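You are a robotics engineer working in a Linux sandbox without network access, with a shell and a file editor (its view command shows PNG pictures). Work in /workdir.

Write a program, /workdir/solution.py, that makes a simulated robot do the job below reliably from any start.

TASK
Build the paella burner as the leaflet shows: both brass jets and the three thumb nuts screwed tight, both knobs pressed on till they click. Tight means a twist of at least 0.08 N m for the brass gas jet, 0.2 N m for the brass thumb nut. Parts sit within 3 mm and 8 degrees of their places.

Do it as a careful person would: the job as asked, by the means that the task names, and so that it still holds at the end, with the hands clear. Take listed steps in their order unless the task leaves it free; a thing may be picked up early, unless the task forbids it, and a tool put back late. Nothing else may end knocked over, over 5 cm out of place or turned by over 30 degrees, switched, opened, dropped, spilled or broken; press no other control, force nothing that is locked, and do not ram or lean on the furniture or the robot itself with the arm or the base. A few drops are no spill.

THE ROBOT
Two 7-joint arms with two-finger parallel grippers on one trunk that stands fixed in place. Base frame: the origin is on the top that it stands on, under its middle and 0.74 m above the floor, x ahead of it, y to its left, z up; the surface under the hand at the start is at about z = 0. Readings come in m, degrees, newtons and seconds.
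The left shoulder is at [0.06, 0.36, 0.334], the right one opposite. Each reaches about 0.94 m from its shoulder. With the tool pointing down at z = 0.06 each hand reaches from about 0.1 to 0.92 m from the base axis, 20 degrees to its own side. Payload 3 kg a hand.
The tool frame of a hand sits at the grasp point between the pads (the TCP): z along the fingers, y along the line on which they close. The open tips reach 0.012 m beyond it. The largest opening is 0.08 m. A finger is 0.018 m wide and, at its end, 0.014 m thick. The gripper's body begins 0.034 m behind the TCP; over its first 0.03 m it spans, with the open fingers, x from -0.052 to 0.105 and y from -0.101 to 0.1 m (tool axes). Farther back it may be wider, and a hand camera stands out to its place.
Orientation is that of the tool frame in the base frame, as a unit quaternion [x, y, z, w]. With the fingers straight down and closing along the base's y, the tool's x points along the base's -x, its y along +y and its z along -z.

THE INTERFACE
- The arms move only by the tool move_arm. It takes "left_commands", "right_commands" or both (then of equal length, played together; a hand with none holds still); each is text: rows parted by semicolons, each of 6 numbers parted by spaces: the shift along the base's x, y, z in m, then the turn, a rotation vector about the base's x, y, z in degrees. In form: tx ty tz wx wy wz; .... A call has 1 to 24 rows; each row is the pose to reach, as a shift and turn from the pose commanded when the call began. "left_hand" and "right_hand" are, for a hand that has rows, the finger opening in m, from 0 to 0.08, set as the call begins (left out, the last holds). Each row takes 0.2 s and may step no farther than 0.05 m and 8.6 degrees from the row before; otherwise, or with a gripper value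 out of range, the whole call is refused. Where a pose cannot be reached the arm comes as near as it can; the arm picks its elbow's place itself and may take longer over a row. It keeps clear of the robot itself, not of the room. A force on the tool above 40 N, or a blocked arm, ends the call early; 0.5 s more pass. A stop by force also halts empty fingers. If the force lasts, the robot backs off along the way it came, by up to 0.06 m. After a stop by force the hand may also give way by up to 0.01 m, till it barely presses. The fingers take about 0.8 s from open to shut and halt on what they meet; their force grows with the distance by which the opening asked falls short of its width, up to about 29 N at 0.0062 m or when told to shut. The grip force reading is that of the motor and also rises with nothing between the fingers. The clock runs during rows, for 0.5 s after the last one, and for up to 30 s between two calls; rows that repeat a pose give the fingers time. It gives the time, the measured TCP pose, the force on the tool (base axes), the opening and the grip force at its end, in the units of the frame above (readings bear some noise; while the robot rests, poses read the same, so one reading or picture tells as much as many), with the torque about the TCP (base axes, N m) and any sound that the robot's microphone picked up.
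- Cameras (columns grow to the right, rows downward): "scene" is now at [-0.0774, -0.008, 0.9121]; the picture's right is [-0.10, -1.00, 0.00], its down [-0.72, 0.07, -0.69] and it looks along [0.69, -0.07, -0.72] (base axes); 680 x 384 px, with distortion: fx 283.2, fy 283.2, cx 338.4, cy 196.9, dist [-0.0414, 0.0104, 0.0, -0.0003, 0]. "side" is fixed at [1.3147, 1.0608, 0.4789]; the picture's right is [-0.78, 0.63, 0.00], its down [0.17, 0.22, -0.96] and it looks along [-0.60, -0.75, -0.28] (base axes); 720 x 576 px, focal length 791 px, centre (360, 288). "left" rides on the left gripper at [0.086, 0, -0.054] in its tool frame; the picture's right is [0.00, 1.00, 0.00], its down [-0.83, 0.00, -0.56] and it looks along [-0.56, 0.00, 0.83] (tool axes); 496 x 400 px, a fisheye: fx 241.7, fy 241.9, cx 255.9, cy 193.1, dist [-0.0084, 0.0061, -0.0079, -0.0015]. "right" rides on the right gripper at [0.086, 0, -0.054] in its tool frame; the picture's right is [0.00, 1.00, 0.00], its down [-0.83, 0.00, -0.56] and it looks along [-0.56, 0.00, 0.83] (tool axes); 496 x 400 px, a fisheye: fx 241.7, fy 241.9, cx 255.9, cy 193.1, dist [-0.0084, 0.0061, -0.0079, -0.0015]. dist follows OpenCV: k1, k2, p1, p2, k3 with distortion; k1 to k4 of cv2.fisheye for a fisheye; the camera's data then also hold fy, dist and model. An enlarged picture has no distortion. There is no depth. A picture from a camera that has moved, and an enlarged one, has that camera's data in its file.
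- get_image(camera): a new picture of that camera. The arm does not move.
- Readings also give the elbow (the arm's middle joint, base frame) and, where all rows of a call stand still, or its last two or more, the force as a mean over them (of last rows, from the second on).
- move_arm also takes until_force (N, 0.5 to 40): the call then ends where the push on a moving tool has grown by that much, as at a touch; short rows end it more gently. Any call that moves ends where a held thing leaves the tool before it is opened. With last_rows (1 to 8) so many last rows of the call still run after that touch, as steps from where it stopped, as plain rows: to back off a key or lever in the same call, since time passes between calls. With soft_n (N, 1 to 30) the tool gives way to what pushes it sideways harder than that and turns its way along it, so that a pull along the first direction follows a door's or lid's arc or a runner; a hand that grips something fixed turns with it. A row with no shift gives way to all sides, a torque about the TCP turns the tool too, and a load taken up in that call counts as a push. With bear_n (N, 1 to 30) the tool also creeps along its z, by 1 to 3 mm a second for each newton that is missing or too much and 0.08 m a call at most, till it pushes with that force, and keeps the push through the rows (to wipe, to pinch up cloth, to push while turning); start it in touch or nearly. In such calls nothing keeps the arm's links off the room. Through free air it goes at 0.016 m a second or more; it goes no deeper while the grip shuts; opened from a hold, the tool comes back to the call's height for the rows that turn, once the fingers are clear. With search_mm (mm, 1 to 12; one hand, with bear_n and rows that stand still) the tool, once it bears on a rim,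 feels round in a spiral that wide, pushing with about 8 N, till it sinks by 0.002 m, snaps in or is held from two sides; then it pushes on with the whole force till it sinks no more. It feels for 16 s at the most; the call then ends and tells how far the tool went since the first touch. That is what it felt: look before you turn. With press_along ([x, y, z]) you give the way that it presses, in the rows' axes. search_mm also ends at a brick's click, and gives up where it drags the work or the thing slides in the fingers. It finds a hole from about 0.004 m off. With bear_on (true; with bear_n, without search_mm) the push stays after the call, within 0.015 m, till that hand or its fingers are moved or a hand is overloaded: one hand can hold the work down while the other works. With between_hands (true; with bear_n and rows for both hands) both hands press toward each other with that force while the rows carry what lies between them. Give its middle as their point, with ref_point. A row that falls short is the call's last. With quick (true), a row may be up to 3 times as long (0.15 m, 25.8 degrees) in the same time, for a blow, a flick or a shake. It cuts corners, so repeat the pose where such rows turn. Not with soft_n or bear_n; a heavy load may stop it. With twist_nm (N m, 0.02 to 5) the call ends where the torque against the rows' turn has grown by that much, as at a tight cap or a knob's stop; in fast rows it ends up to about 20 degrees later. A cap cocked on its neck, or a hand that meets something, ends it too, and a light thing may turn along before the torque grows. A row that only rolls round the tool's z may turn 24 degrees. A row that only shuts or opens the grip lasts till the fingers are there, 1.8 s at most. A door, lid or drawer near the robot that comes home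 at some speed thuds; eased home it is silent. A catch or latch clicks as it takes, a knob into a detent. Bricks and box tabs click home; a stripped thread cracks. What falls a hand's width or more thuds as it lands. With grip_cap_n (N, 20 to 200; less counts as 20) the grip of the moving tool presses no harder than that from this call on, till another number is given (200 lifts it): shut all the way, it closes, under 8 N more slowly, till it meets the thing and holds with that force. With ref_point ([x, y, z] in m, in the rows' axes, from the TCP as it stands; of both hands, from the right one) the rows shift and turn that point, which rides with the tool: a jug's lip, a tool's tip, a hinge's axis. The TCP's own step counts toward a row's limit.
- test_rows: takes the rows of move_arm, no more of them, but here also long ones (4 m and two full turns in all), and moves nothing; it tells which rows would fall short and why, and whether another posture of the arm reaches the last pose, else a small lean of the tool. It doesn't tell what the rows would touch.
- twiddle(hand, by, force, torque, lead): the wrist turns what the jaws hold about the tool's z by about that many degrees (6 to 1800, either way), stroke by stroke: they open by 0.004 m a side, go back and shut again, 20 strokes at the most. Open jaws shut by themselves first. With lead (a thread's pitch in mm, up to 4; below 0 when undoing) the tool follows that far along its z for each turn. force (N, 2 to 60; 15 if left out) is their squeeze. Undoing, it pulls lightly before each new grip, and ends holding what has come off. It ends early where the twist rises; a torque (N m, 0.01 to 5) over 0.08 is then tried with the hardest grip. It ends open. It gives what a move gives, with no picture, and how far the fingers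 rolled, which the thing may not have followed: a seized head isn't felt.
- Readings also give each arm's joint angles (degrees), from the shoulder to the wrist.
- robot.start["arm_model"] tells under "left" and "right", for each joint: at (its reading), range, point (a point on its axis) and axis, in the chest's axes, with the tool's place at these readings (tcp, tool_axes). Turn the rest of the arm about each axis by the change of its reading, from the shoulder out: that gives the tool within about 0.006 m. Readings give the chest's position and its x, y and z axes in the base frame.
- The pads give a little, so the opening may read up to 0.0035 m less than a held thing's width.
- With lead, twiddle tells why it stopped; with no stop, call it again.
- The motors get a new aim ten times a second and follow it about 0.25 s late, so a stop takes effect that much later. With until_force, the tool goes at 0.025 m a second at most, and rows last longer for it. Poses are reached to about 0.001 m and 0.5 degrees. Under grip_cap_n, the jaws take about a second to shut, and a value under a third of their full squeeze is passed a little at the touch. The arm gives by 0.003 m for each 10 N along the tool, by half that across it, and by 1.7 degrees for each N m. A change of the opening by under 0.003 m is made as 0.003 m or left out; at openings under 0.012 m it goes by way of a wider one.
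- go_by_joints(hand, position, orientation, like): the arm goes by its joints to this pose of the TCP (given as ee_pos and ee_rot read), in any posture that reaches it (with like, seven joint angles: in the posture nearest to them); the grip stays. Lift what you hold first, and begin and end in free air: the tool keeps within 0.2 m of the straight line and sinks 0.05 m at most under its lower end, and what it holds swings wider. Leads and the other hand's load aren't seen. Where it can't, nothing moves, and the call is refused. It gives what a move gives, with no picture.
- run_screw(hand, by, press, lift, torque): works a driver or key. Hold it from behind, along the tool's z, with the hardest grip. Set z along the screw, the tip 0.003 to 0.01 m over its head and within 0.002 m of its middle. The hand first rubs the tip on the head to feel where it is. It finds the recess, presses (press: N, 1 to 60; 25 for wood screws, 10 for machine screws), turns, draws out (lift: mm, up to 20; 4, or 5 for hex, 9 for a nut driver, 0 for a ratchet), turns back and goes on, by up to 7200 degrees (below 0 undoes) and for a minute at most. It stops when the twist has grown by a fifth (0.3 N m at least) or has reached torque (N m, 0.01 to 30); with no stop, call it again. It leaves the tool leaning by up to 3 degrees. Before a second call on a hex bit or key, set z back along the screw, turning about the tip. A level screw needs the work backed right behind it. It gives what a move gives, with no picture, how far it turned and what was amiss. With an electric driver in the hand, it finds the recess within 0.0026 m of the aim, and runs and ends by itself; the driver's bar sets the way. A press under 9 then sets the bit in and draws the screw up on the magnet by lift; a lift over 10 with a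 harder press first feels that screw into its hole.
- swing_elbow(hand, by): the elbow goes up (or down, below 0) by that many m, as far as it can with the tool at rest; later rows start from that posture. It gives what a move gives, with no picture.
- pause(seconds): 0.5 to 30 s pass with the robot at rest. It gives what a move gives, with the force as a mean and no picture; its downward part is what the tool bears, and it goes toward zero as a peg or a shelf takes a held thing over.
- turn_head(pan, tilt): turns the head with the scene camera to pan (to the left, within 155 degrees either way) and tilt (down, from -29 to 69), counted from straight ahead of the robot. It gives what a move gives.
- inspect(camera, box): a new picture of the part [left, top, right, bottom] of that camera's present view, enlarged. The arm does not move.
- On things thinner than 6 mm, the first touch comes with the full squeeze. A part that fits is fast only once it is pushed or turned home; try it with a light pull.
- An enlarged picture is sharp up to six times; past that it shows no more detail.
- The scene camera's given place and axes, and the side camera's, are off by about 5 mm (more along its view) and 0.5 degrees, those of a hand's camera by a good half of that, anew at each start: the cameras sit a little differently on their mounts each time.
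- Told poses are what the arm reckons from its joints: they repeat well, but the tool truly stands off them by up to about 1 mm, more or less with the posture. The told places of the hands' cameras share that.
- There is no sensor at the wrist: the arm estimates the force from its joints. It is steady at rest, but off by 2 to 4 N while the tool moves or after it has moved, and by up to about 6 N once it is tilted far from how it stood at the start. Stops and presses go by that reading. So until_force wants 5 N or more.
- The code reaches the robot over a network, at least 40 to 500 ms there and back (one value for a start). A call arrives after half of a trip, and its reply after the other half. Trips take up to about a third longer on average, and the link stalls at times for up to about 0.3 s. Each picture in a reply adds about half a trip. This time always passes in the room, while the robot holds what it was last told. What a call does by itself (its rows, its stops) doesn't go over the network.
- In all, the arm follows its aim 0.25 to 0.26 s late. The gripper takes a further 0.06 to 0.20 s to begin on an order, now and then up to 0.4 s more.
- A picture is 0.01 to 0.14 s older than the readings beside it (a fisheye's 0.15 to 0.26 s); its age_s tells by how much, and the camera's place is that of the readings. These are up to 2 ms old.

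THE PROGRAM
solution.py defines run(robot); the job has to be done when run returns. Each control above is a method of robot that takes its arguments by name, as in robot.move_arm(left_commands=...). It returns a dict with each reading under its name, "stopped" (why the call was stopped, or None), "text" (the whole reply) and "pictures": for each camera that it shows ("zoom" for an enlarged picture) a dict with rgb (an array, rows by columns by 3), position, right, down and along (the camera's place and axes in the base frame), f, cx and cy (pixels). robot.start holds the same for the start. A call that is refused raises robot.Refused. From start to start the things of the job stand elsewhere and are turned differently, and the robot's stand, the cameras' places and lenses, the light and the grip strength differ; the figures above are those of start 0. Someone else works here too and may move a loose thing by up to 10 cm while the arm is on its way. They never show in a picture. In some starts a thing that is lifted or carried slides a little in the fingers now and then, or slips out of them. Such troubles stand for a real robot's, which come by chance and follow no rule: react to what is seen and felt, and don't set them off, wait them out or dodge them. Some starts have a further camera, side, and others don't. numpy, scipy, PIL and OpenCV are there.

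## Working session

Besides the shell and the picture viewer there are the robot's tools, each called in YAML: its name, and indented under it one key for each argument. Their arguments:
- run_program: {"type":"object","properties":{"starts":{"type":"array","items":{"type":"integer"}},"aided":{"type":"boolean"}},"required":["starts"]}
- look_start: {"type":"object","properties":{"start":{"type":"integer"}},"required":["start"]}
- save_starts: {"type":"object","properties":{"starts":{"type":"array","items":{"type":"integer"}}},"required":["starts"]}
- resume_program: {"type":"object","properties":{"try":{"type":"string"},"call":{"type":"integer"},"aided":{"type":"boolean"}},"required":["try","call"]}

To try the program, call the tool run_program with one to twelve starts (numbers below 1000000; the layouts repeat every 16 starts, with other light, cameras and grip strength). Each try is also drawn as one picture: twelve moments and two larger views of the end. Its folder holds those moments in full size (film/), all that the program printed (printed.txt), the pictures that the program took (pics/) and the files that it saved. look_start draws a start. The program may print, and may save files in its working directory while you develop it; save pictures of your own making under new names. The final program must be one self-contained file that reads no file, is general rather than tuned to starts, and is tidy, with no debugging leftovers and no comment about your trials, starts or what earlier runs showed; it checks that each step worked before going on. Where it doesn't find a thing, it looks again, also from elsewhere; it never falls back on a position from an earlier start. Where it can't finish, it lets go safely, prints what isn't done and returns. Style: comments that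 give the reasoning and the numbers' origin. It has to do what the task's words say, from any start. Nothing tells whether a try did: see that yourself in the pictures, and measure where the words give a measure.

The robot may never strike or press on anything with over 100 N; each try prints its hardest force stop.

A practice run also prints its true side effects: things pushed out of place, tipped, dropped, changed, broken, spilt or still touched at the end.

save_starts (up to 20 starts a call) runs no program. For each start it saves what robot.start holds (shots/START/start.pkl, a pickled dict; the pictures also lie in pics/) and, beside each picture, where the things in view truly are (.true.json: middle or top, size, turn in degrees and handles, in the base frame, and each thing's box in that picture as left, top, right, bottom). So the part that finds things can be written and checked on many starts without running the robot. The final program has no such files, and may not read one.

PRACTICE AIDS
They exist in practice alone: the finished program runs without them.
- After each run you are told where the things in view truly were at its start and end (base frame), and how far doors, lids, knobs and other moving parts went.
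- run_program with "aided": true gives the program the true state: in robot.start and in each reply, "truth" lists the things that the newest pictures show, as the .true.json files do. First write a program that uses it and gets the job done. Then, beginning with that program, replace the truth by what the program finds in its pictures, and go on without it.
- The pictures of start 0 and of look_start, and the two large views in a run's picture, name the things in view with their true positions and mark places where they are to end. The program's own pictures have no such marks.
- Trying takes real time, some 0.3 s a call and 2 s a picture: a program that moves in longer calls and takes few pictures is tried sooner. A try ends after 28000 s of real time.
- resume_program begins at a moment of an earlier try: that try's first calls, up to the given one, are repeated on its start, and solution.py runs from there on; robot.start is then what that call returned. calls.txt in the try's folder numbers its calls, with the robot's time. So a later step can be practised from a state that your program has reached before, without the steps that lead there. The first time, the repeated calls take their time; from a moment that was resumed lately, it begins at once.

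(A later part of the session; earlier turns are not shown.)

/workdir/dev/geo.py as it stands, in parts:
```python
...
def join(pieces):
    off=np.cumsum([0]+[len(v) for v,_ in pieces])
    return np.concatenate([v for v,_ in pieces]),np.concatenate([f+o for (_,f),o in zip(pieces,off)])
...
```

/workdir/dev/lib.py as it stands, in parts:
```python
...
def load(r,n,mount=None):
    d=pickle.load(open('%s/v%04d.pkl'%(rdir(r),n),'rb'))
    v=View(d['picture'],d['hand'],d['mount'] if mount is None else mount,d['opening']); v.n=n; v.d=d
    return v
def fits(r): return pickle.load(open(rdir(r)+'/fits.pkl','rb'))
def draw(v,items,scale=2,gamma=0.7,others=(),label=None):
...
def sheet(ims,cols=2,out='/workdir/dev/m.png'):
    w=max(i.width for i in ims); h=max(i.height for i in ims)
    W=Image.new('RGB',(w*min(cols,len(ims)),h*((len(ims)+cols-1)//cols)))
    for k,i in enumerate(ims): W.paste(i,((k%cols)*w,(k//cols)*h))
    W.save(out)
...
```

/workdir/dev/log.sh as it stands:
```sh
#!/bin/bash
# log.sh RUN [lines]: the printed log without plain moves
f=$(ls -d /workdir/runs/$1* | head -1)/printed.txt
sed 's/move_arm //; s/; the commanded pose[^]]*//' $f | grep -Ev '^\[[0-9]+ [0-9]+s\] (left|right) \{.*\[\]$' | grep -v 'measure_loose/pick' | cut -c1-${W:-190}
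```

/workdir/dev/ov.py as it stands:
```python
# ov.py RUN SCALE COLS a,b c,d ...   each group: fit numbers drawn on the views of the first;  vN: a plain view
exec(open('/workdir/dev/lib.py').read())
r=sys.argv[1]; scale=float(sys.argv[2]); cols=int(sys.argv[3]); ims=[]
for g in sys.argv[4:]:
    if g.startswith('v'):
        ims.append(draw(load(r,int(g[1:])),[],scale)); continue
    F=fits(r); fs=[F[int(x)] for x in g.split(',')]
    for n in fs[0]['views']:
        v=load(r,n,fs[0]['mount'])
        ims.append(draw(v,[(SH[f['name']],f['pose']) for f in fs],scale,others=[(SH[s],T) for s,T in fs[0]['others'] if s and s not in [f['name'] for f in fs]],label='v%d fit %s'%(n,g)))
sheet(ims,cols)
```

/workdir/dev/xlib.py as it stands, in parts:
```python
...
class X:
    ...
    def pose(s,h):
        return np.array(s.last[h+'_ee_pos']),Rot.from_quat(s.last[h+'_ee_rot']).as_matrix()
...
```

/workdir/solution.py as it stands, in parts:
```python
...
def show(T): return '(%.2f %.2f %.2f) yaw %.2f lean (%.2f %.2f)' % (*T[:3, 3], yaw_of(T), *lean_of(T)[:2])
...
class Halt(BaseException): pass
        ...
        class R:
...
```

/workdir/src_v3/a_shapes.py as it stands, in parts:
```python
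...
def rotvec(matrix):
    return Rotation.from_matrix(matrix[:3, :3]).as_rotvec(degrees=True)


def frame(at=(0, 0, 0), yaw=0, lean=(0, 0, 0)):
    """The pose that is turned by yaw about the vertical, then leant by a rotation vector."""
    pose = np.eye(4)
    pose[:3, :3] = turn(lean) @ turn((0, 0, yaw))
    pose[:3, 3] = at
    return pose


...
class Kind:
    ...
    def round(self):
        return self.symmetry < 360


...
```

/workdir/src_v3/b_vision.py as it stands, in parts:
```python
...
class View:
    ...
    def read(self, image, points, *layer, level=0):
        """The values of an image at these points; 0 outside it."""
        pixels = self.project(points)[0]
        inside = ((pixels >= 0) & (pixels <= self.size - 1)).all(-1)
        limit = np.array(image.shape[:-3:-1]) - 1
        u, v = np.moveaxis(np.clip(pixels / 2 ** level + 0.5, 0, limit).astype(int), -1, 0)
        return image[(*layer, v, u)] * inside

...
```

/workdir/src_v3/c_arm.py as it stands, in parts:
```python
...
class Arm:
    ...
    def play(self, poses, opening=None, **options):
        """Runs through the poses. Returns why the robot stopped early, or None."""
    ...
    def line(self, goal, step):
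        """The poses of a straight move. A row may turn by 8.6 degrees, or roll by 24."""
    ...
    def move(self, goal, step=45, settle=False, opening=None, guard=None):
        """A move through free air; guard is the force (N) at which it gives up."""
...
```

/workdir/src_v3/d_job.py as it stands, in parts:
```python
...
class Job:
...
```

```bash
cd /workdir/src; cat > /tmp/probe.py <<'E'
def run(robot):
    job=Job(robot); R,L=job.arms
    def rows(arm,poses):
        s=arm.aim
        return '; '.join(' '.join('%.5f'%v for v in np.r_[(p-s)[:3,3]/1000, rotvec(p@inv(s))]) for p in poses)
    M=np.array((560.,0,250))
    R.move(frame((560,-300,330),45))
    def case(tag,gyaw,gopen,ryaw,ropen,off,glean=(-90,0,0),real=True):
        try:
            R.move(frame((560,-200,420),ryaw),opening=ropen)
            L.move(frame(M,gyaw,glean),opening=gopen,settle=True)
            print(tag,'giver',show(L.pose),L.joints)
            R.move(frame(M+(off[0],off[1],150),ryaw),settle=True)
            hs=[90,70,60,50,45,40,35,30,25,20,15]
            hs=[h for h in hs if h>=off[2]]
            r=robot.test_rows(right_commands=rows(R,[frame(M+(off[0],off[1],h),ryaw) for h in hs]))
            print('  ',hs,r['text'][:420].replace('\n',' | '))
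            if real:
                R.move(frame(M+(off[0],off[1],off[2]+60),ryaw),step=10)
                st=R.play(R.line(frame(M+off,ryaw),4)+[frame(M+off,ryaw)]*2,until_force=8)
                print('   real',st,(R.pose[:3,3]-M),R.joints)
                R.move(frame(M+(off[0],off[1],150),ryaw),step=20)
        except Snag as e: print(tag,'SNAG',e); R.aim=R.pose; L.aim=L.pose
    case('collar',-90,33,90,41,(0,0,25))
    case('jet',-90,14.5,90,22,(0,0,23))
    case('rest iv',-90,23.5,90,38,(54,-12,33))
    case('guard 81',0,70,0,11,(81,-5,29))
    case('guard -81',0,70,0,11,(-81,-5,29))
    case('guard 100',0,70,0,11,(100,-5,29))
    case('guard -100',0,70,0,11,(-100,-5,29))
    try:
        R.move(frame((560,-300,420),45))
        L.move(frame(M,-180,(-90,0,0)),settle=True); print('cam front',show(L.pose),L.joints)
        L.move(frame(M,0,(-90,0,0)),settle=True)
        L.move(frame(M,60,(-90,0,0)),settle=True); print('60',show(L.pose),L.joints)
        L.move(frame(M,90,(-90,0,0)),settle=True); print('cam up',show(L.pose),L.joints)
    except Snag as e: print('SNAG',e,L.joints)
E
cat a_shapes.py b_vision.py c_arm.py d_job.py > ../solution.py; echo "np.set_printoptions(precision=1, suppress=True)
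def show(T): return '(%.1f %.1f %.1f) yaw %.1f lean (%.1f %.1f)' % (*T[:3, 3], yaw_of(T), *lean_of(T)[:2])" >> ../solution.py; cat /tmp/probe.py >> ../solution.py; python3 -m py_compile ../solution.py
```

```text
(no output)
```

run_program:
  starts: [1]

```text
start 1: the program ran to its end; ended at 134 s after 56 calls; force stops 0; side effects: none; picture: runs/027_start1/film.png
truly, at the start (base frame, m): paella burner base middle [0.525, -0.075, 0.045], turned 90.0 degrees; air collar middle [0.657, -0.36, 0.022], turned 90.0 degrees; small burner ring middle [0.506, -0.386, 0.019], turned -30.0 degrees; air collar middle [0.657, -0.295, 0.022], turned 90.0 degrees; large burner ring middle [0.506, -0.384, 0.019], turned 30.0 degrees; iron pan rest middle [0.599, 0.178, 0.022], turned 90.0 degrees; wind guard middle [0.541, 0.199, 0.039], turned 90.0 degrees; iron pan rest middle [0.599, 0.3, 0.022], turned 90.0 degrees; wind guard middle [0.486, 0.199, 0.039], turned 90.0 degrees; iron pan rest middle [0.659, 0.178, 0.022], turned 90.0 degrees; wind guard middle [0.431, 0.199, 0.039], turned 90.0 degrees; brass gas jet middle [0.657, -0.475, 0.014], turned 90.0 degrees; red gas knob middle [0.659, 0.267, 0.015], turned 90.0 degrees; brass gas jet middle [0.657, -0.42, 0.014], turned 90.0 degrees; red gas knob middle [0.659, 0.329, 0.015], turned 90.0 degrees; brass thumb nut middle [0.545, 0.329, 0.012], turned 90.0 degrees
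truly, at the end (base frame, m): paella burner base middle [0.525, -0.075, 0.045], turned 90.0 degrees; air collar middle [0.657, -0.36, 0.022], turned 90.0 degrees; small burner ring middle [0.506, -0.386, 0.019], turned -30.0 degrees; air collar middle [0.657, -0.295, 0.022], turned 90.0 degrees; large burner ring middle [0.506, -0.384, 0.019], turned 30.0 degrees; iron pan rest middle [0.599, 0.178, 0.022], turned 90.0 degrees; wind guard middle [0.541, 0.199, 0.039], turned 90.0 degrees; iron pan rest middle [0.599, 0.3, 0.022], turned 90.0 degrees; wind guard middle [0.486, 0.199, 0.039], turned 90.0 degrees; iron pan rest middle [0.659, 0.178, 0.022], turned 90.0 degrees; wind guard middle [0.431, 0.199, 0.039], turned 90.0 degrees; brass gas jet middle [0.657, -0.475, 0.014], turned 90.0 degrees; red gas knob middle [0.659, 0.267, 0.015], turned 90.0 degrees; brass gas jet middle [0.657, -0.42, 0.014], turned 90.0 degrees; red gas knob middle [0.659, 0.329, 0.015], turned 90.0 degrees; brass thumb nut middle [0.545, 0.329, 0.012], turned 90.0 degrees
collar giver (560.2 0.4 250.0) yaw -90.0 lean (-90.0 0.0) [23.6, 22.0, -5.3, 124.1, 106.8, 81.4, -147.1]
   [90, 70, 60, 50, 45, 40, 35, 30, 25] every row is in reach
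   real None [ 0.2  0.5 25. ] [23.0, 15.1, 13.8, 107.9, -4.4, 57.3, -51.1]
jet giver (560.2 -0.0 250.0) yaw -90.0 lean (-90.0 0.0) [23.6, 22.1, -5.3, 124.1, 106.8, 81.3, -147.1]
   [90, 70, 60, 50, 45, 40, 35, 30, 25] every row is in reach
   real None [ 0.1 -0.1 23.5] [21.8, 15.2, 15.0, 107.9, -4.8, 57.4, -51.0]
rest iv giver (560.2 0.1 249.9) yaw -90.0 lean (-90.0 0.0) [23.6, 22.1, -5.2, 124.1, 106.8, 81.3, -147.1]
   [90, 70, 60, 50, 45, 40, 35] every row is in reach
   real None [ 54.6 -12.   33.3] [22.3, 21.2, 11.2, 97.5, -4.8, 61.7, -54.9]
guard 81 giver (559.9 0.6 250.4) yaw 0.2 lean (-89.8 -0.3) [21.2, 21.8, -2.7, 124.2, 106.2, 80.4, -57.2]
   [90, 70, 60, 50, 45, 40, 35, 30] every row is in reach
   real None [81.3 -4.9 28.9] [23.7, 26.1, 9.2, 90.5, -4.3, 63.6, 33.9]
guard -81 giver (559.7 0.1 250.2) yaw 0.2 lean (-89.8 -0.3) [21.1, 21.8, -2.6, 124.2, 106.2, 80.3, -57.2]
   [90, 70, 60, 50, 45, 40, 35, 30] every row is in reach
   real None [-80.7  -5.2  29.2] [23.7, 3.7, 16.8, 122.4, -1.4, 54.1, 41.3]
guard 100 giver (559.7 -0.1 250.0) yaw 0.2 lean (-89.8 -0.3) [21.1, 21.9, -2.6, 124.2, 106.3, 80.3, -57.2]
   [90, 70, 60, 50, 45, 40, 35, 30] every row is in reach
   real None [100.1  -4.9  29.2] [24.4, 29.2, 7.8, 85.4, -4.2, 65.6, 33.1]
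guard -100 giver (559.9 -0.3 249.8) yaw 0.2 lean (-89.8 -0.3) [21.1, 21.9, -2.5, 124.1, 106.3, 80.3, -57.2]
   [90, 70, 60, 50, 45, 40, 35, 30] every row is in reach
   real None [-99.8  -4.8  29. ] [24.7, 1.3, 17.0, 125.3, -0.5, 53.4, 42.0]
cam front (560.0 -0.2 250.2) yaw -179.8 lean (-89.6 0.0) [88.9, 68.0, -76.9, 129.6, 153.6, 122.5, -208.5]
60 (560.0 0.2 250.0) yaw 59.9 lean (-90.4 -0.0) [65.9, 32.7, -50.9, 125.7, 120.5, 98.9, 9.0]
cam up (560.0 0.2 250.0) yaw 89.9 lean (-89.8 -0.1) [63.5, 30.9, -48.2, 125.5, 118.8, 96.8, 38.3]
```

```bash
cd /workdir; cat > dev/ik.py <<'E'
exec(open('/workdir/dev/lib.py').read())
from scipy.optimize import least_squares
S=pickle.load(open('/workdir/shots/0/start.pkl','rb'))
def fk(side,q):
    m=S['arm_model'][side]; T=np.eye(4)
    for p,a,at,x in zip(m['point'],m['axis'],m['at'],q):
        p=1000*np.array(p)+(0,0,334); T=T@frame(p)@frame(lean=np.array(a)*(x-at))@frame(-p)
    H=frame(1000*np.array(m['tcp'])+(0,0,334)); H[:3,:3]=np.array(m['tool_axes']).T*(-1,1,-1)
    return T@H
def ik(side,H,q0):
    def f(x):
        T=fk(side,np.r_[x[:2],0,x[2:]]); return np.r_[(T-H)[:3,3],3*rotvec(T@inv(H))]
    r=least_squares(f,np.r_[q0[:2],q0[3:]]); return np.r_[r.x[:2],0,r.x[2:]].round(0),round(r.cost,1)
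if __name__=='__main__':
  for x in (450,500,560):
    for z in (200,250):
        for d in (0,-20,20):
            H=frame((x,0,z),d)@frame(yaw=0,lean=(-90,0,0))
            print(x,z,d,*ik('left',H,np.array([21,22,0,124,106,80,-57.])))
E
python3 dev/ik.py; python3 dev/ov.py 026_start12 1.0 2 v710 v712; cp dev/m.png dev/m1.png; python3 dev/ov.py 026_start11 1.0 2 v442 v445; python3 - <<'E'
from PIL import Image
a=Image.open('/workdir/dev/m1.png'); b=Image.open('/workdir/dev/m.png')
W=Image.new('RGB',(max(a.width,b.width),a.height+b.height)); W.paste(a,(0,0)); W.paste(b,(0,a.height)); W.save('/workdir/dev/m.png'); print(W.size)
E
```

```text
450 200 0 [ 23.  18.   0. 141. 112.  82. -70.] 0.0
450 200 -20 [ 20.  25.   0. 129.  90.  90. -64.] 0.0
450 200 20 [ 30.  12.   0. 149. 138.  76. -78.] 0.0
450 250 0 [ 23.  10.   0. 143. 111.  79. -65.] 0.0
450 250 -20 [ 20.  18.   0. 131.  90.  90. -59.] 0.0
450 250 20 [ 31.   4.   0. 151. 138.  70. -73.] 0.0
500 200 0 [ 21.  22.   0. 133. 109.  81. -67.] 0.0
500 200 -20 [ 18.  30.   0. 120.  88.  91. -60.] 0.0
500 200 20 [ 27.  17.   0. 142. 134.  75. -75.] 0.0
500 250 0 [ 21.  15.   0. 135. 108.  80. -61.] 0.0
500 250 -20 [ 18.  23.   0. 122.  88.  91. -55.] 0.0
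500 250 20 [ 27.   9.   0. 143. 134.  70. -70.] 0.0
560 200 0 [ 18.  29.   0. 122. 106.  81. -62.] 0.0
560 200 -20 [ 16.  37.   0. 108.  87.  92. -55.] 0.0
560 200 20 [ 24.  23.   0. 132. 131.  73. -71.] 0.0
560 250 0 [ 19.  22.   0. 124. 106.  80. -57.] 0.0
560 250 -20 [ 16.  31.   0. 110.  87.  93. -51.] 0.0
560 250 20 [ 24.  16.   0. 133. 130.  69. -66.] 0.0
(992, 992)
```

View /workdir/dev/m.png

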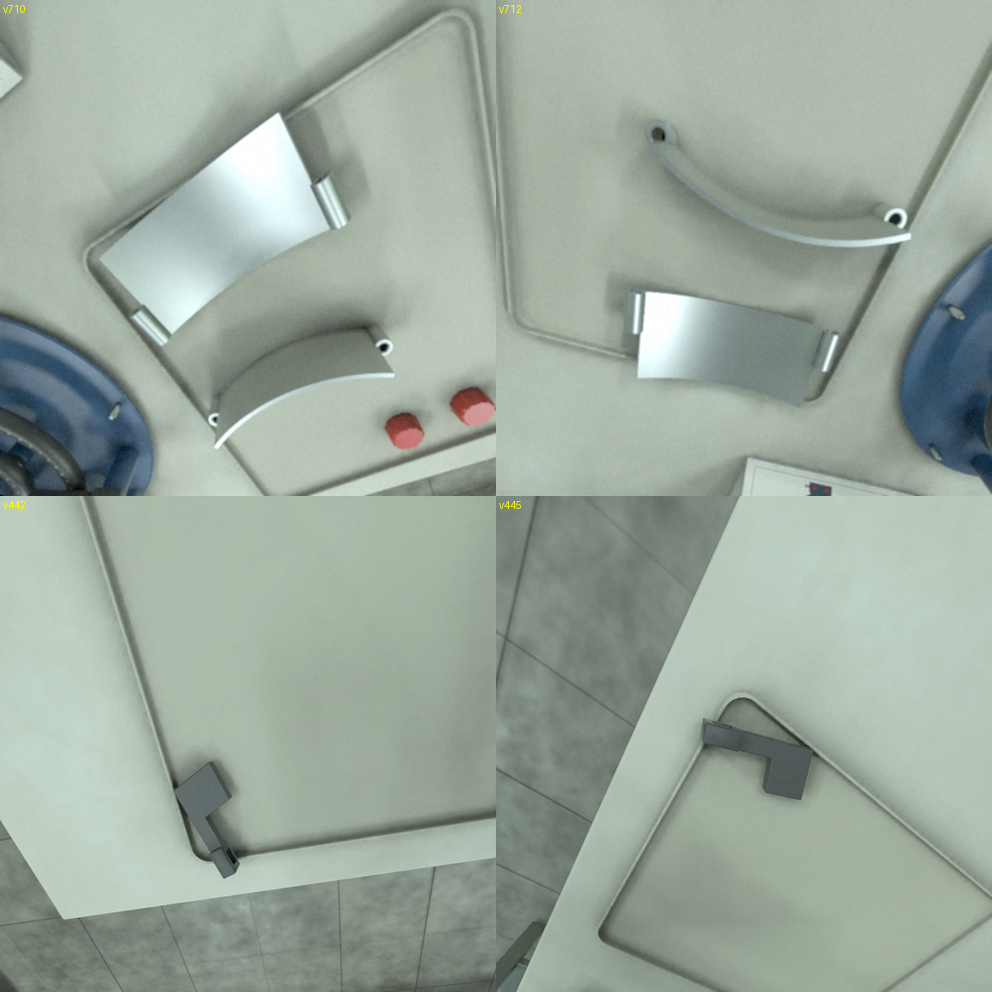

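```bash
cd /workdir; for r in runs/02[456]_*; do awk -v r=$(basename $r) '/\] pick /{n++; p=$4" "$5" "$6" "$7" "$8} /picked/{w=$5} /^Trying again.*left the tool/{print r, "pick", n, p, "w", w}' $r/printed.txt; done; echo; for r in runs/02[56]_*; do echo $(basename $r) $(grep -c '\] picked' $r/printed.txt) $(grep -c 'Trying again' $r/printed.txt) $(tail -1 $r/printed.txt | cut -c1-70); done; grep -h "measure_held" runs/02[56]_*/printed.txt | grep -v '(0 of 1)' | cut -c1-140 | head -30
```

```text
025_start3 pick 12 pan rest left seat 2 w 23.6
025_start4 pick 9 pan rest right seat None w 11.6
026_start10 pick 3 air collar right seat 0 w 32.2
026_start11 pick 10 pan rest right seat 1 w 23.6
026_start11 pick 13 pan rest right seat 2 w 23.6
026_start12 pick 9 pan rest right seat None w 29.4
026_start12 pick 17 wind guard left seat 1 w 3.2

025_start2 18 1 [786 1522s] real time 2097 cpu 65 views 132
025_start3 21 2 [841 1399s] real time 1886 cpu 73 views 140
025_start4 19 1 [805 1564s] real time 2092 cpu 90 views 141
025_start5 22 11 [999 1928s] real time 2830 cpu 131 views 189
026_start10 20 1 [806 1363s] real time 2216 cpu 72 views 135
026_start11 12 11 [735 1682s] real time 2078 cpu 269 views 189
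026_start12 17 19 [1948 5422s] real time 8083 cpu 2484 views 604
026_start13 18 1 [789 1358s] real time 2187 cpu 67 views 131
026_start14 18 0 [772 1411s] real time 2212 cpu 65 views 129
026_start15 19 0 [791 1324s] real time 2133 cpu 71 views 132
026_start16 18 0 [775 1394s] real time 2177 cpu 66 views 129
026_start17 18 0 [766 1580s] real time 2408 cpu 64 views 129
026_start6 18 1 [789 1464s] real time 2302 cpu 67 views 133
026_start7 18 1 [800 1446s] real time 2249 cpu 88 views 142
026_start8 19 0 [792 1457s] real time 2241 cpu 66 views 133
026_start9 8 9 [413 746s] real time 1103 cpu 72 views 68
[46 122s]   fit#139 (8 of 9) measure_held jet [45, 46] (0.19 0.18 -16.31) yaw -0.08 lean (-0.11 -1.14) q 0.81
[164 303s]   fit#171 (16 of 17) measure_held jet [163, 164] (-0.25 0.20 -15.74) yaw -40.13 lean (0.14 -1.82) q 0.81
[738 1428s]   fit#400 (4 of 20) measure_held knob [737, 738] (0.59 0.06 -17.63) yaw -29.99 lean (0.52 0.49) q 0.7
[769 1488s]   fit#449 (16 of 20) measure_held knob [768, 769] (-0.28 0.05 -18.16) yaw 0.16 lean (-0.04 -0.03) q 0.76
[776 1284s]   fit#457 (4 of 20) measure_held knob [775, 776] (0.14 -0.09 -17.53) yaw 29.98 lean (-0.45 0.61) q 0.72
[824 1372s]   fit#500 (4 of 20) measure_held knob [823, 824] (1.08 0.04 -19.18) yaw -69.79 lean (-0.51 -0.38) q 0.7
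[324 604s]   fit#316 (1 of 2) measure_held large ring [323, 324] (0.40 87.12 -32.78) yaw -89.84 lean (-1.99 -0.10) q 0.92
[708 1382s]   fit#495 (1 of 2) measure_held wind guard [707, 708] (-0.31 -0.26 -74.90) yaw -89.87 lean (0.08 0.15) q 0.94
[757 1471s]   fit#525 (4 of 20) measure_held knob [756, 757] (0.52 -0.06 -18.16) yaw 30.24 lean (0.02 0.10) q 0.71
[788 1530s]   fit#566 (8 of 20) measure_held knob [787, 788] (0.01 0.07 -17.94) yaw -0.27 lean (-0.28 1.09) q 0.72
[59 164s]   fit#257 (4 of 5) measure_held jet [58, 59] (-0.41 0.04 -15.93) yaw 10.00 lean (0.27 0.93) q 0.81
[704 1296s]   fit#470 (4 of 20) measure_held wind guard [703, 704] (-5.39 -0.72 -64.43) yaw -89.88 lean (-0.16 4.86) q 0.78
[720 1330s]   fit#490 (0 of 20) measure_held wind guard [719, 720] (-9.81 -0.78 -63.81) yaw -90.03 lean (-0.18 8.74) q 0.79
[723 1333s]   fit#512 (1 of 20) measure_held wind guard [722, 723] (-9.87 -0.81 -64.05) yaw -90.03 lean (-0.26 8.86) q 0.79
[751 1400s]   fit#545 (0 of 20) measure_held wind guard [750, 751] (0.20 0.42 -64.48) yaw 90.73 lean (-0.01 0.27) q 0.8
[764 1433s]   fit#575 (8 of 20) measure_held wind guard [763, 764] (4.52 0.37 -64.47) yaw 90.95 lean (-0.03 -3.53) q 0.79
[767 1436s]   fit#588 (0 of 20) measure_held wind guard [766, 767] (4.64 0.45 -64.66) yaw 91.04 lean (0.04 -3.56) q 0.79
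[780 1468s]   fit#618 (8 of 20) measure_held wind guard [779, 780] (8.52 0.56 -64.30) yaw 91.21 lean (0.08 -7.00) q 0.77
[783 1471s]   fit#635 (4 of 20) measure_held wind guard [782, 783] (7.81 0.51 -64.83) yaw 91.13 lean (0.12 -6.37) q 0.75
[812 1537s]   fit#665 (0 of 20) measure_held wind guard [811, 812] (0.23 0.37 -65.23) yaw 91.40 lean (0.03 0.41) q 0.77
[868 1649s]   fit#735 (1 of 2) measure_held wind guard [867, 868] (-0.98 -0.80 -65.14) yaw -90.49 lean (-0.27 0.75) q 0.8
[884 1686s]   fit#748 (8 of 20) measure_held wind guard [883, 884] (-3.79 -0.85 -64.40) yaw -90.41 lean (-0.22 3.50) q 0.79
[897 1723s]   fit#766 (4 of 20) measure_held wind guard [896, 897] (-8.56 -0.85 -63.74) yaw -90.12 lean (-0.25 7.79) q 0.79
[900 1726s]   fit#789 (6 of 20) measure_held wind guard [899, 900] (-8.52 -0.90 -64.46) yaw -90.12 lean (-0.39 8.11) q 0.78
[950 1836s]   fit#851 (4 of 20) measure_held knob [949, 950] (-0.17 -0.06 -18.33) yaw 0.13 lean (-0.30 0.99) q 0.74
[982 1896s]   fit#885 (1 of 20) measure_held knob [981, 982] (-0.38 -0.04 -17.95) yaw 9.97 lean (0.16 0.10) q 0.69
[46 126s]   fit#135 (8 of 9) measure_held jet [45, 46] (0.15 0.04 -16.18) yaw 10.07 lean (0.27 -0.83) q 0.81
[51 124s]   fit#129 (0 of 20) measure_held jet [50, 51] (-0.04 -0.14 -16.25) yaw 19.96 lean (-0.06 -0.02) q 0.77
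[358 561s]   fit#256 (4 of 20) measure_held pan rest [357, 358] (-0.25 -0.25 -14.56) yaw 0.41 lean (-0.10 0.02) q 0.78
[529 874s]   fit#395 (1 of 2) measure_held thumb nut [528, 529] (0.67 -0.26 -19.88) yaw 120.05 lean (0.15 -0.52) q 0.81
```

```bash
cd /workdir; W=120 dev/log.sh 026_start8 | grep -E "measure_held|pick " | head -12; python3 - <<'E'
exec(open('/workdir/dev/lib.py').read())
F=fits('026_start8'); ims=[]
for name in ('jet','air collar','thumb nut','knob','pan rest','wind guard'):
    f=[f for f in F if f['name']==name and 'pick' in f['who']][0]
    ims.append(draw(load('026_start8',f['views'][-1]),[],0.8))
sheet(ims,3)
E
```

```text
[34 93s] pick jet right seat 0 merit 8.4 (656.57 -474.92 20.20) yaw -9.23 lean (0.01 -0.01) -> (567.03 -104.48 33.00) ya
[46 117s]   fit#122 (0 of 1) measure_held jet [45, 46] (0.12 0.21 -16.66) yaw 10.06 lean (0.19 -0.21) q 0.86
[144 252s] pick jet right seat 1 merit 1.1 (657.20 -419.81 20.05) yaw -39.23 lean (-0.01 0.01) -> (607.93 -39.84 33.01) 
[156 276s]   fit#142 (0 of 1) measure_held jet [155, 156] (0.09 0.18 -15.87) yaw 40.04 lean (0.33 -0.14) q 0.8
[235 392s] pick air collar right seat 0 merit 8.7 (657.77 -359.92 36.04) yaw -29.23 lean (0.03 0.07) -> (567.08 -105.09 
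[247 414s]   fit#157 (0 of 1) measure_held air collar [246, 247] (-0.05 0.17 -34.12) yaw 29.85 lean (0.07 0.05) q 0.98
[256 431s] pick air collar right seat 1 merit 8.7 (657.47 -294.89 35.82) yaw -29.23 lean (0.01 0.10) -> (607.58 -40.00 4
[268 453s]   fit#168 (0 of 1) measure_held air collar [267, 268] (-0.02 0.02 -34.09) yaw 29.85 lean (-0.11 -0.42) q 0.98
[278 471s] pick small ring right seat 0 merit 5.6 (537.80 -404.76 30.17) yaw 59.95 lean (0.06 -0.15) -> (566.85 -104.64 
[290 496s]   fit#180 (0 of 1) measure_held small ring [289, 290] (-0.41 40.07 -26.25) yaw -89.76 lean (-0.03 0.27) q 0.9
[299 510s] pick large ring right seat 0 merit 6.0 (579.12 -340.83 30.61) yaw -60.01 lean (0.10 -0.08) -> (607.50 -40.09 
[311 533s]   fit#191 (1 of 2) measure_held large ring [310, 311] (-1.65 -86.57 -34.90) yaw 89.16 lean (2.81 0.30) q 0.92
```

View /workdir/dev/m.png

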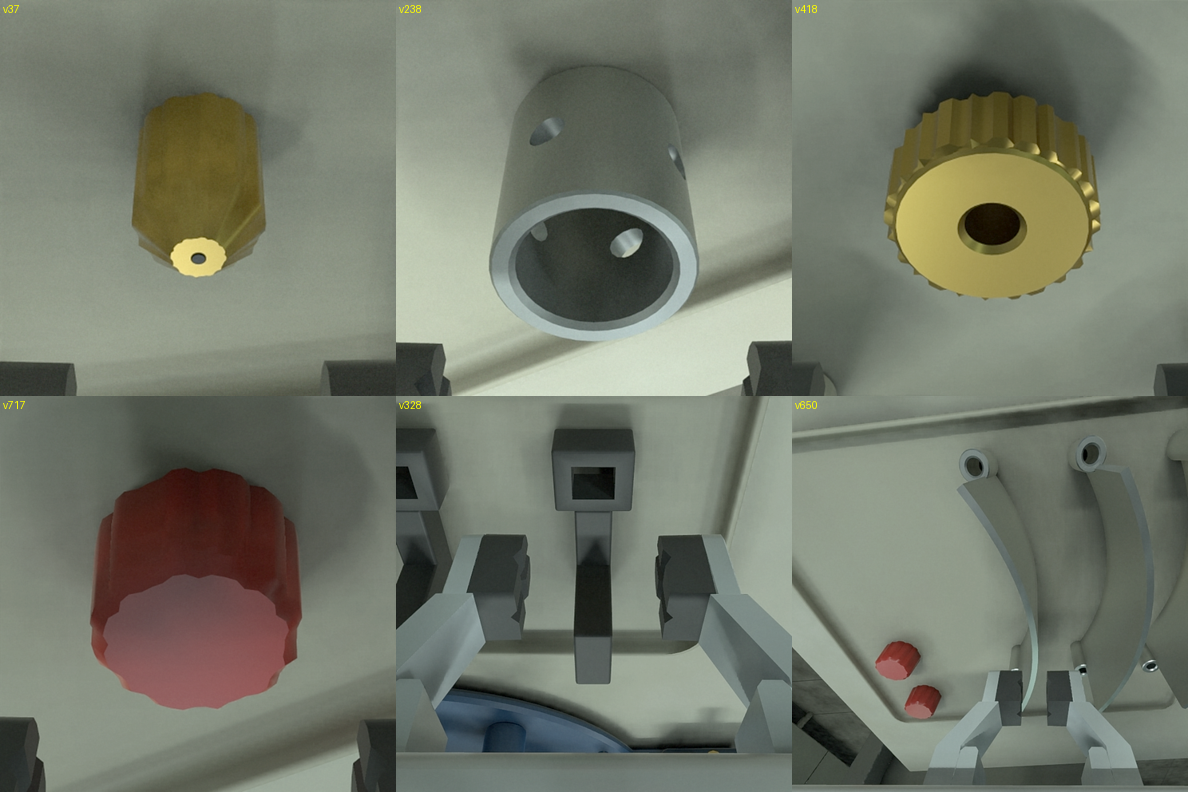

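```bash
cd /workdir; W=150 dev/log.sh 025_start5 | sed 's/ F \[.*//' | awk '/pick wind guard/{f=1} f' | grep -E "pick|measure_held|Trying|gap|check " | head -42; grep -h "measure_held wind guard" runs/026_*/printed.txt | awk '{print $(NF-10),$(NF-9),$(NF-8),$(NF-3),$(NF-2)}' | tr '\n' ';'; grep -h "\] pick wind guard" runs/026_*/printed.txt | awk '{print $6,$10}' | tr '\n' ';'
```

```text
[657 1201s] pick wind guard left seat 0 merit 8.0 (518.67 220.34 67.58) yaw 86.18 lean (-0.02 -0.17) -> (649.69 -81.21 74.65) yaw -92.12 lean (-0.00 -
[664 1214s] picked w 2.7 (-11.85 -0.46 -64.02) yaw 95.01 lean (0.05 0.10) q [58.2, 21.2, -37.1, 140.0, 29.7, 25.6, 81.8] grip 30.5
[670 1226s]   fit#451 (0 of 1) measure_held wind guard [669, 670] (-11.51 -0.16 -64.66) yaw 94.97 lean (-0.08 0.02) q 0.96
gap 0.8554983326216359 [-0.13 -0.28]
check wind guard gap 0.1 misfit 0.7 q 0.97
[679 1242s] pick wind guard left seat 1 merit 8.4 (409.29 192.14 67.38) yaw -82.94 lean (-0.10 -0.43) -> (441.31 36.93 74.01) yaw -147.13 lean (-0.03 
[686 1254s] picked w 3.0 (0.43 0.04 -64.07) yaw -89.87 lean (0.04 -0.29) q [59.2, 7.6, -30.3, 158.2, 14.2, 15.4, -68.3] grip 29.6
[691 1262s]   fit#463 (0 of 1) measure_held wind guard [690, 691] (0.05 -0.74 -64.76) yaw -89.97 lean (-0.16 0.04) q 0.82
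gap 8.941388468368999 [-1.58 -1.25]
Trying again: the wind guard stopped 8.9 mm above its seat.
[704 1296s]   fit#470 (4 of 20) measure_held wind guard [703, 704] (-5.39 -0.72 -64.43) yaw -89.88 lean (-0.16 4.86) q 0.78
[707 1298s]   fit#487 (0 of 1) measure_held wind guard [706, 707] (-5.27 -0.76 -64.51) yaw -90.01 lean (-0.17 4.73) q 0.8
gap 8.574956101802314 [-2.34 -3.08]
Trying again: the wind guard stopped 8.6 mm above its seat.
[720 1330s]   fit#490 (0 of 20) measure_held wind guard [719, 720] (-9.81 -0.78 -63.81) yaw -90.03 lean (-0.18 8.74) q 0.79
[723 1333s]   fit#512 (1 of 20) measure_held wind guard [722, 723] (-9.87 -0.81 -64.05) yaw -90.03 lean (-0.26 8.86) q 0.79
gap 8.058171093386491 [-4.21 -2.68]
Trying again: the wind guard stopped 8.1 mm above its seat.
[739 1378s] pick wind guard left seat 1 merit 8.5 (559.43 273.24 68.31) yaw -85.97 lean (-0.13 -0.15) -> (441.86 37.45 74.00) yaw 32.90 lean (0.00 0.0
[746 1390s] picked w 3.0 (0.61 -0.04 -63.81) yaw 89.89 lean (-0.03 -0.27) q [6.8, 19.4, 2.8, 136.1, -1.9, 24.2, -75.1] grip 29.8
[751 1400s]   fit#545 (0 of 20) measure_held wind guard [750, 751] (0.20 0.42 -64.48) yaw 90.73 lean (-0.01 0.27) q 0.8
gap 8.46687865449799 [-1.75 -1.32]
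Trying again: the wind guard stopped 8.5 mm above its seat.
[764 1433s]   fit#575 (8 of 20) measure_held wind guard [763, 764] (4.52 0.37 -64.47) yaw 90.95 lean (-0.03 -3.53) q 0.79
[767 1436s]   fit#588 (0 of 20) measure_held wind guard [766, 767] (4.64 0.45 -64.66) yaw 91.04 lean (0.04 -3.56) q 0.79
gap 7.6695765179323985 [-2.82 -1.21]
Trying again: the wind guard stopped 7.7 mm above its seat.
[780 1468s]   fit#618 (8 of 20) measure_held wind guard [779, 780] (8.52 0.56 -64.30) yaw 91.21 lean (0.08 -7.00) q 0.77
[783 1471s]   fit#635 (4 of 20) measure_held wind guard [782, 783] (7.81 0.51 -64.83) yaw 91.13 lean (0.12 -6.37) q 0.75
gap 6.898870794463534 [-3.04 -0.77]
Trying again: the wind guard stopped 6.9 mm above its seat.
[800 1515s] pick wind guard left seat 1 merit 8.5 (560.11 275.09 68.01) yaw -87.20 lean (-0.09 -0.19) -> (442.16 37.52 74.00) yaw 32.86 lean (0.00 0.0
[807 1527s] picked w 3.0 (0.63 -0.04 -64.37) yaw 89.94 lean (-0.04 -0.05) q [19.7, 19.7, -9.1, 136.0, 7.6, 24.4, -83.1] grip 30.3
[812 1537s]   fit#665 (0 of 20) measure_held wind guard [811, 812] (0.23 0.37 -65.23) yaw 91.40 lean (0.03 0.41) q 0.77
gap -0.5220480473979592 [0.37 4.27]
check wind guard gap 2.9 misfit 5.8 q 0.46
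Trying again: the wind guard is not seen in its place.
check wind guard gap 12.8 misfit 16.7 q 0.43
Trying again: the wind guard is not seen in its place.
[835 1592s] pick wind guard left seat 1 merit 8.5 (455.50 47.76 71.23) yaw 27.44 lean (0.30 0.26) -> (442.29 37.35 74.00) yaw 32.76 lean (0.00 0.00)
[842 1607s] picked w 3.6 (-0.05 -0.03 -64.24) yaw 89.79 lean (-0.03 -0.15) q [40.8, 18.0, -2.4, 136.8, 1.8, 25.0, 63.7] grip 30.2
[847 1614s]   fit#722 (0 of 1) measure_held wind guard [846, 847] (0.04 0.34 -65.01) yaw 90.06 lean (-0.00 -0.08) q 0.96
672] (-11.74 -0.09 (0.09 0.07);693] (-0.10 -1.07 (-0.55 0.04);714] (-0.23 -1.02 (-0.57 0.10);688] (11.69 -0.28 (-0.04 -0.19);1280] (-0.46 -1.27 (-0.66 0.19);673] (0.26 0.90 (0.71 0.24);694] (-0.02 0.87 (0.74 0.27);715] (-0.09 -1.14 (-0.58 0.04);659] (-11.98 0.19 (-0.03 0.41);680] (-0.05 -0.68 (-0.58 -0.01);702] (0.25 -0.66 (-0.55 -0.09);657] (-11.73 -0.24 (0.03 0.09);678] (-0.13 -0.67 (-0.12 0.26);700] (-0.62 -0.62 (-0.07 0.23);662] (0.53 0.46 (0.07 0.05);683] (0.17 0.52 (0.10 0.07);704] (0.30 -0.91 (-0.60 -0.17);653] (-12.19 0.12 (-0.01 0.29);674] (0.05 -0.85 (-0.68 0.09);695] (0.60 -0.84 (-0.66 -0.34);663] (-11.99 -0.11 (0.18 -0.12);684] (-0.04 -0.53 (0.09 0.26);706] (0.16 -0.57 (0.03 -0.21);689] (0.35 0.78 (0.45 -0.00);710] (-0.02 0.81 (0.48 0.01);731] (-0.34 -0.95 (-0.58 0.40);660] (-11.38 0.06 (0.10 -0.07);681] (0.21 -0.91 (-0.53 0.09);703] (-0.34 -0.95 (-0.56 0.07);left 8.0;left 8.4;left 8.6;right 6.6;left 8.4;left 8.4;left 8.4;left 8.4;left 8.4;left 8.4;left 8.5;left 8.0;left 8.4;left 8.6;left 8.0;left 8.4;left 8.6;left 8.4;left 8.4;left 8.5;left 8.0;left 8.4;left 8.6;left 8.0;left 8.4;left 8.6;left 8.4;left 8.4;left 8.5;left 8.0;left 8.4;left 8.6;
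```

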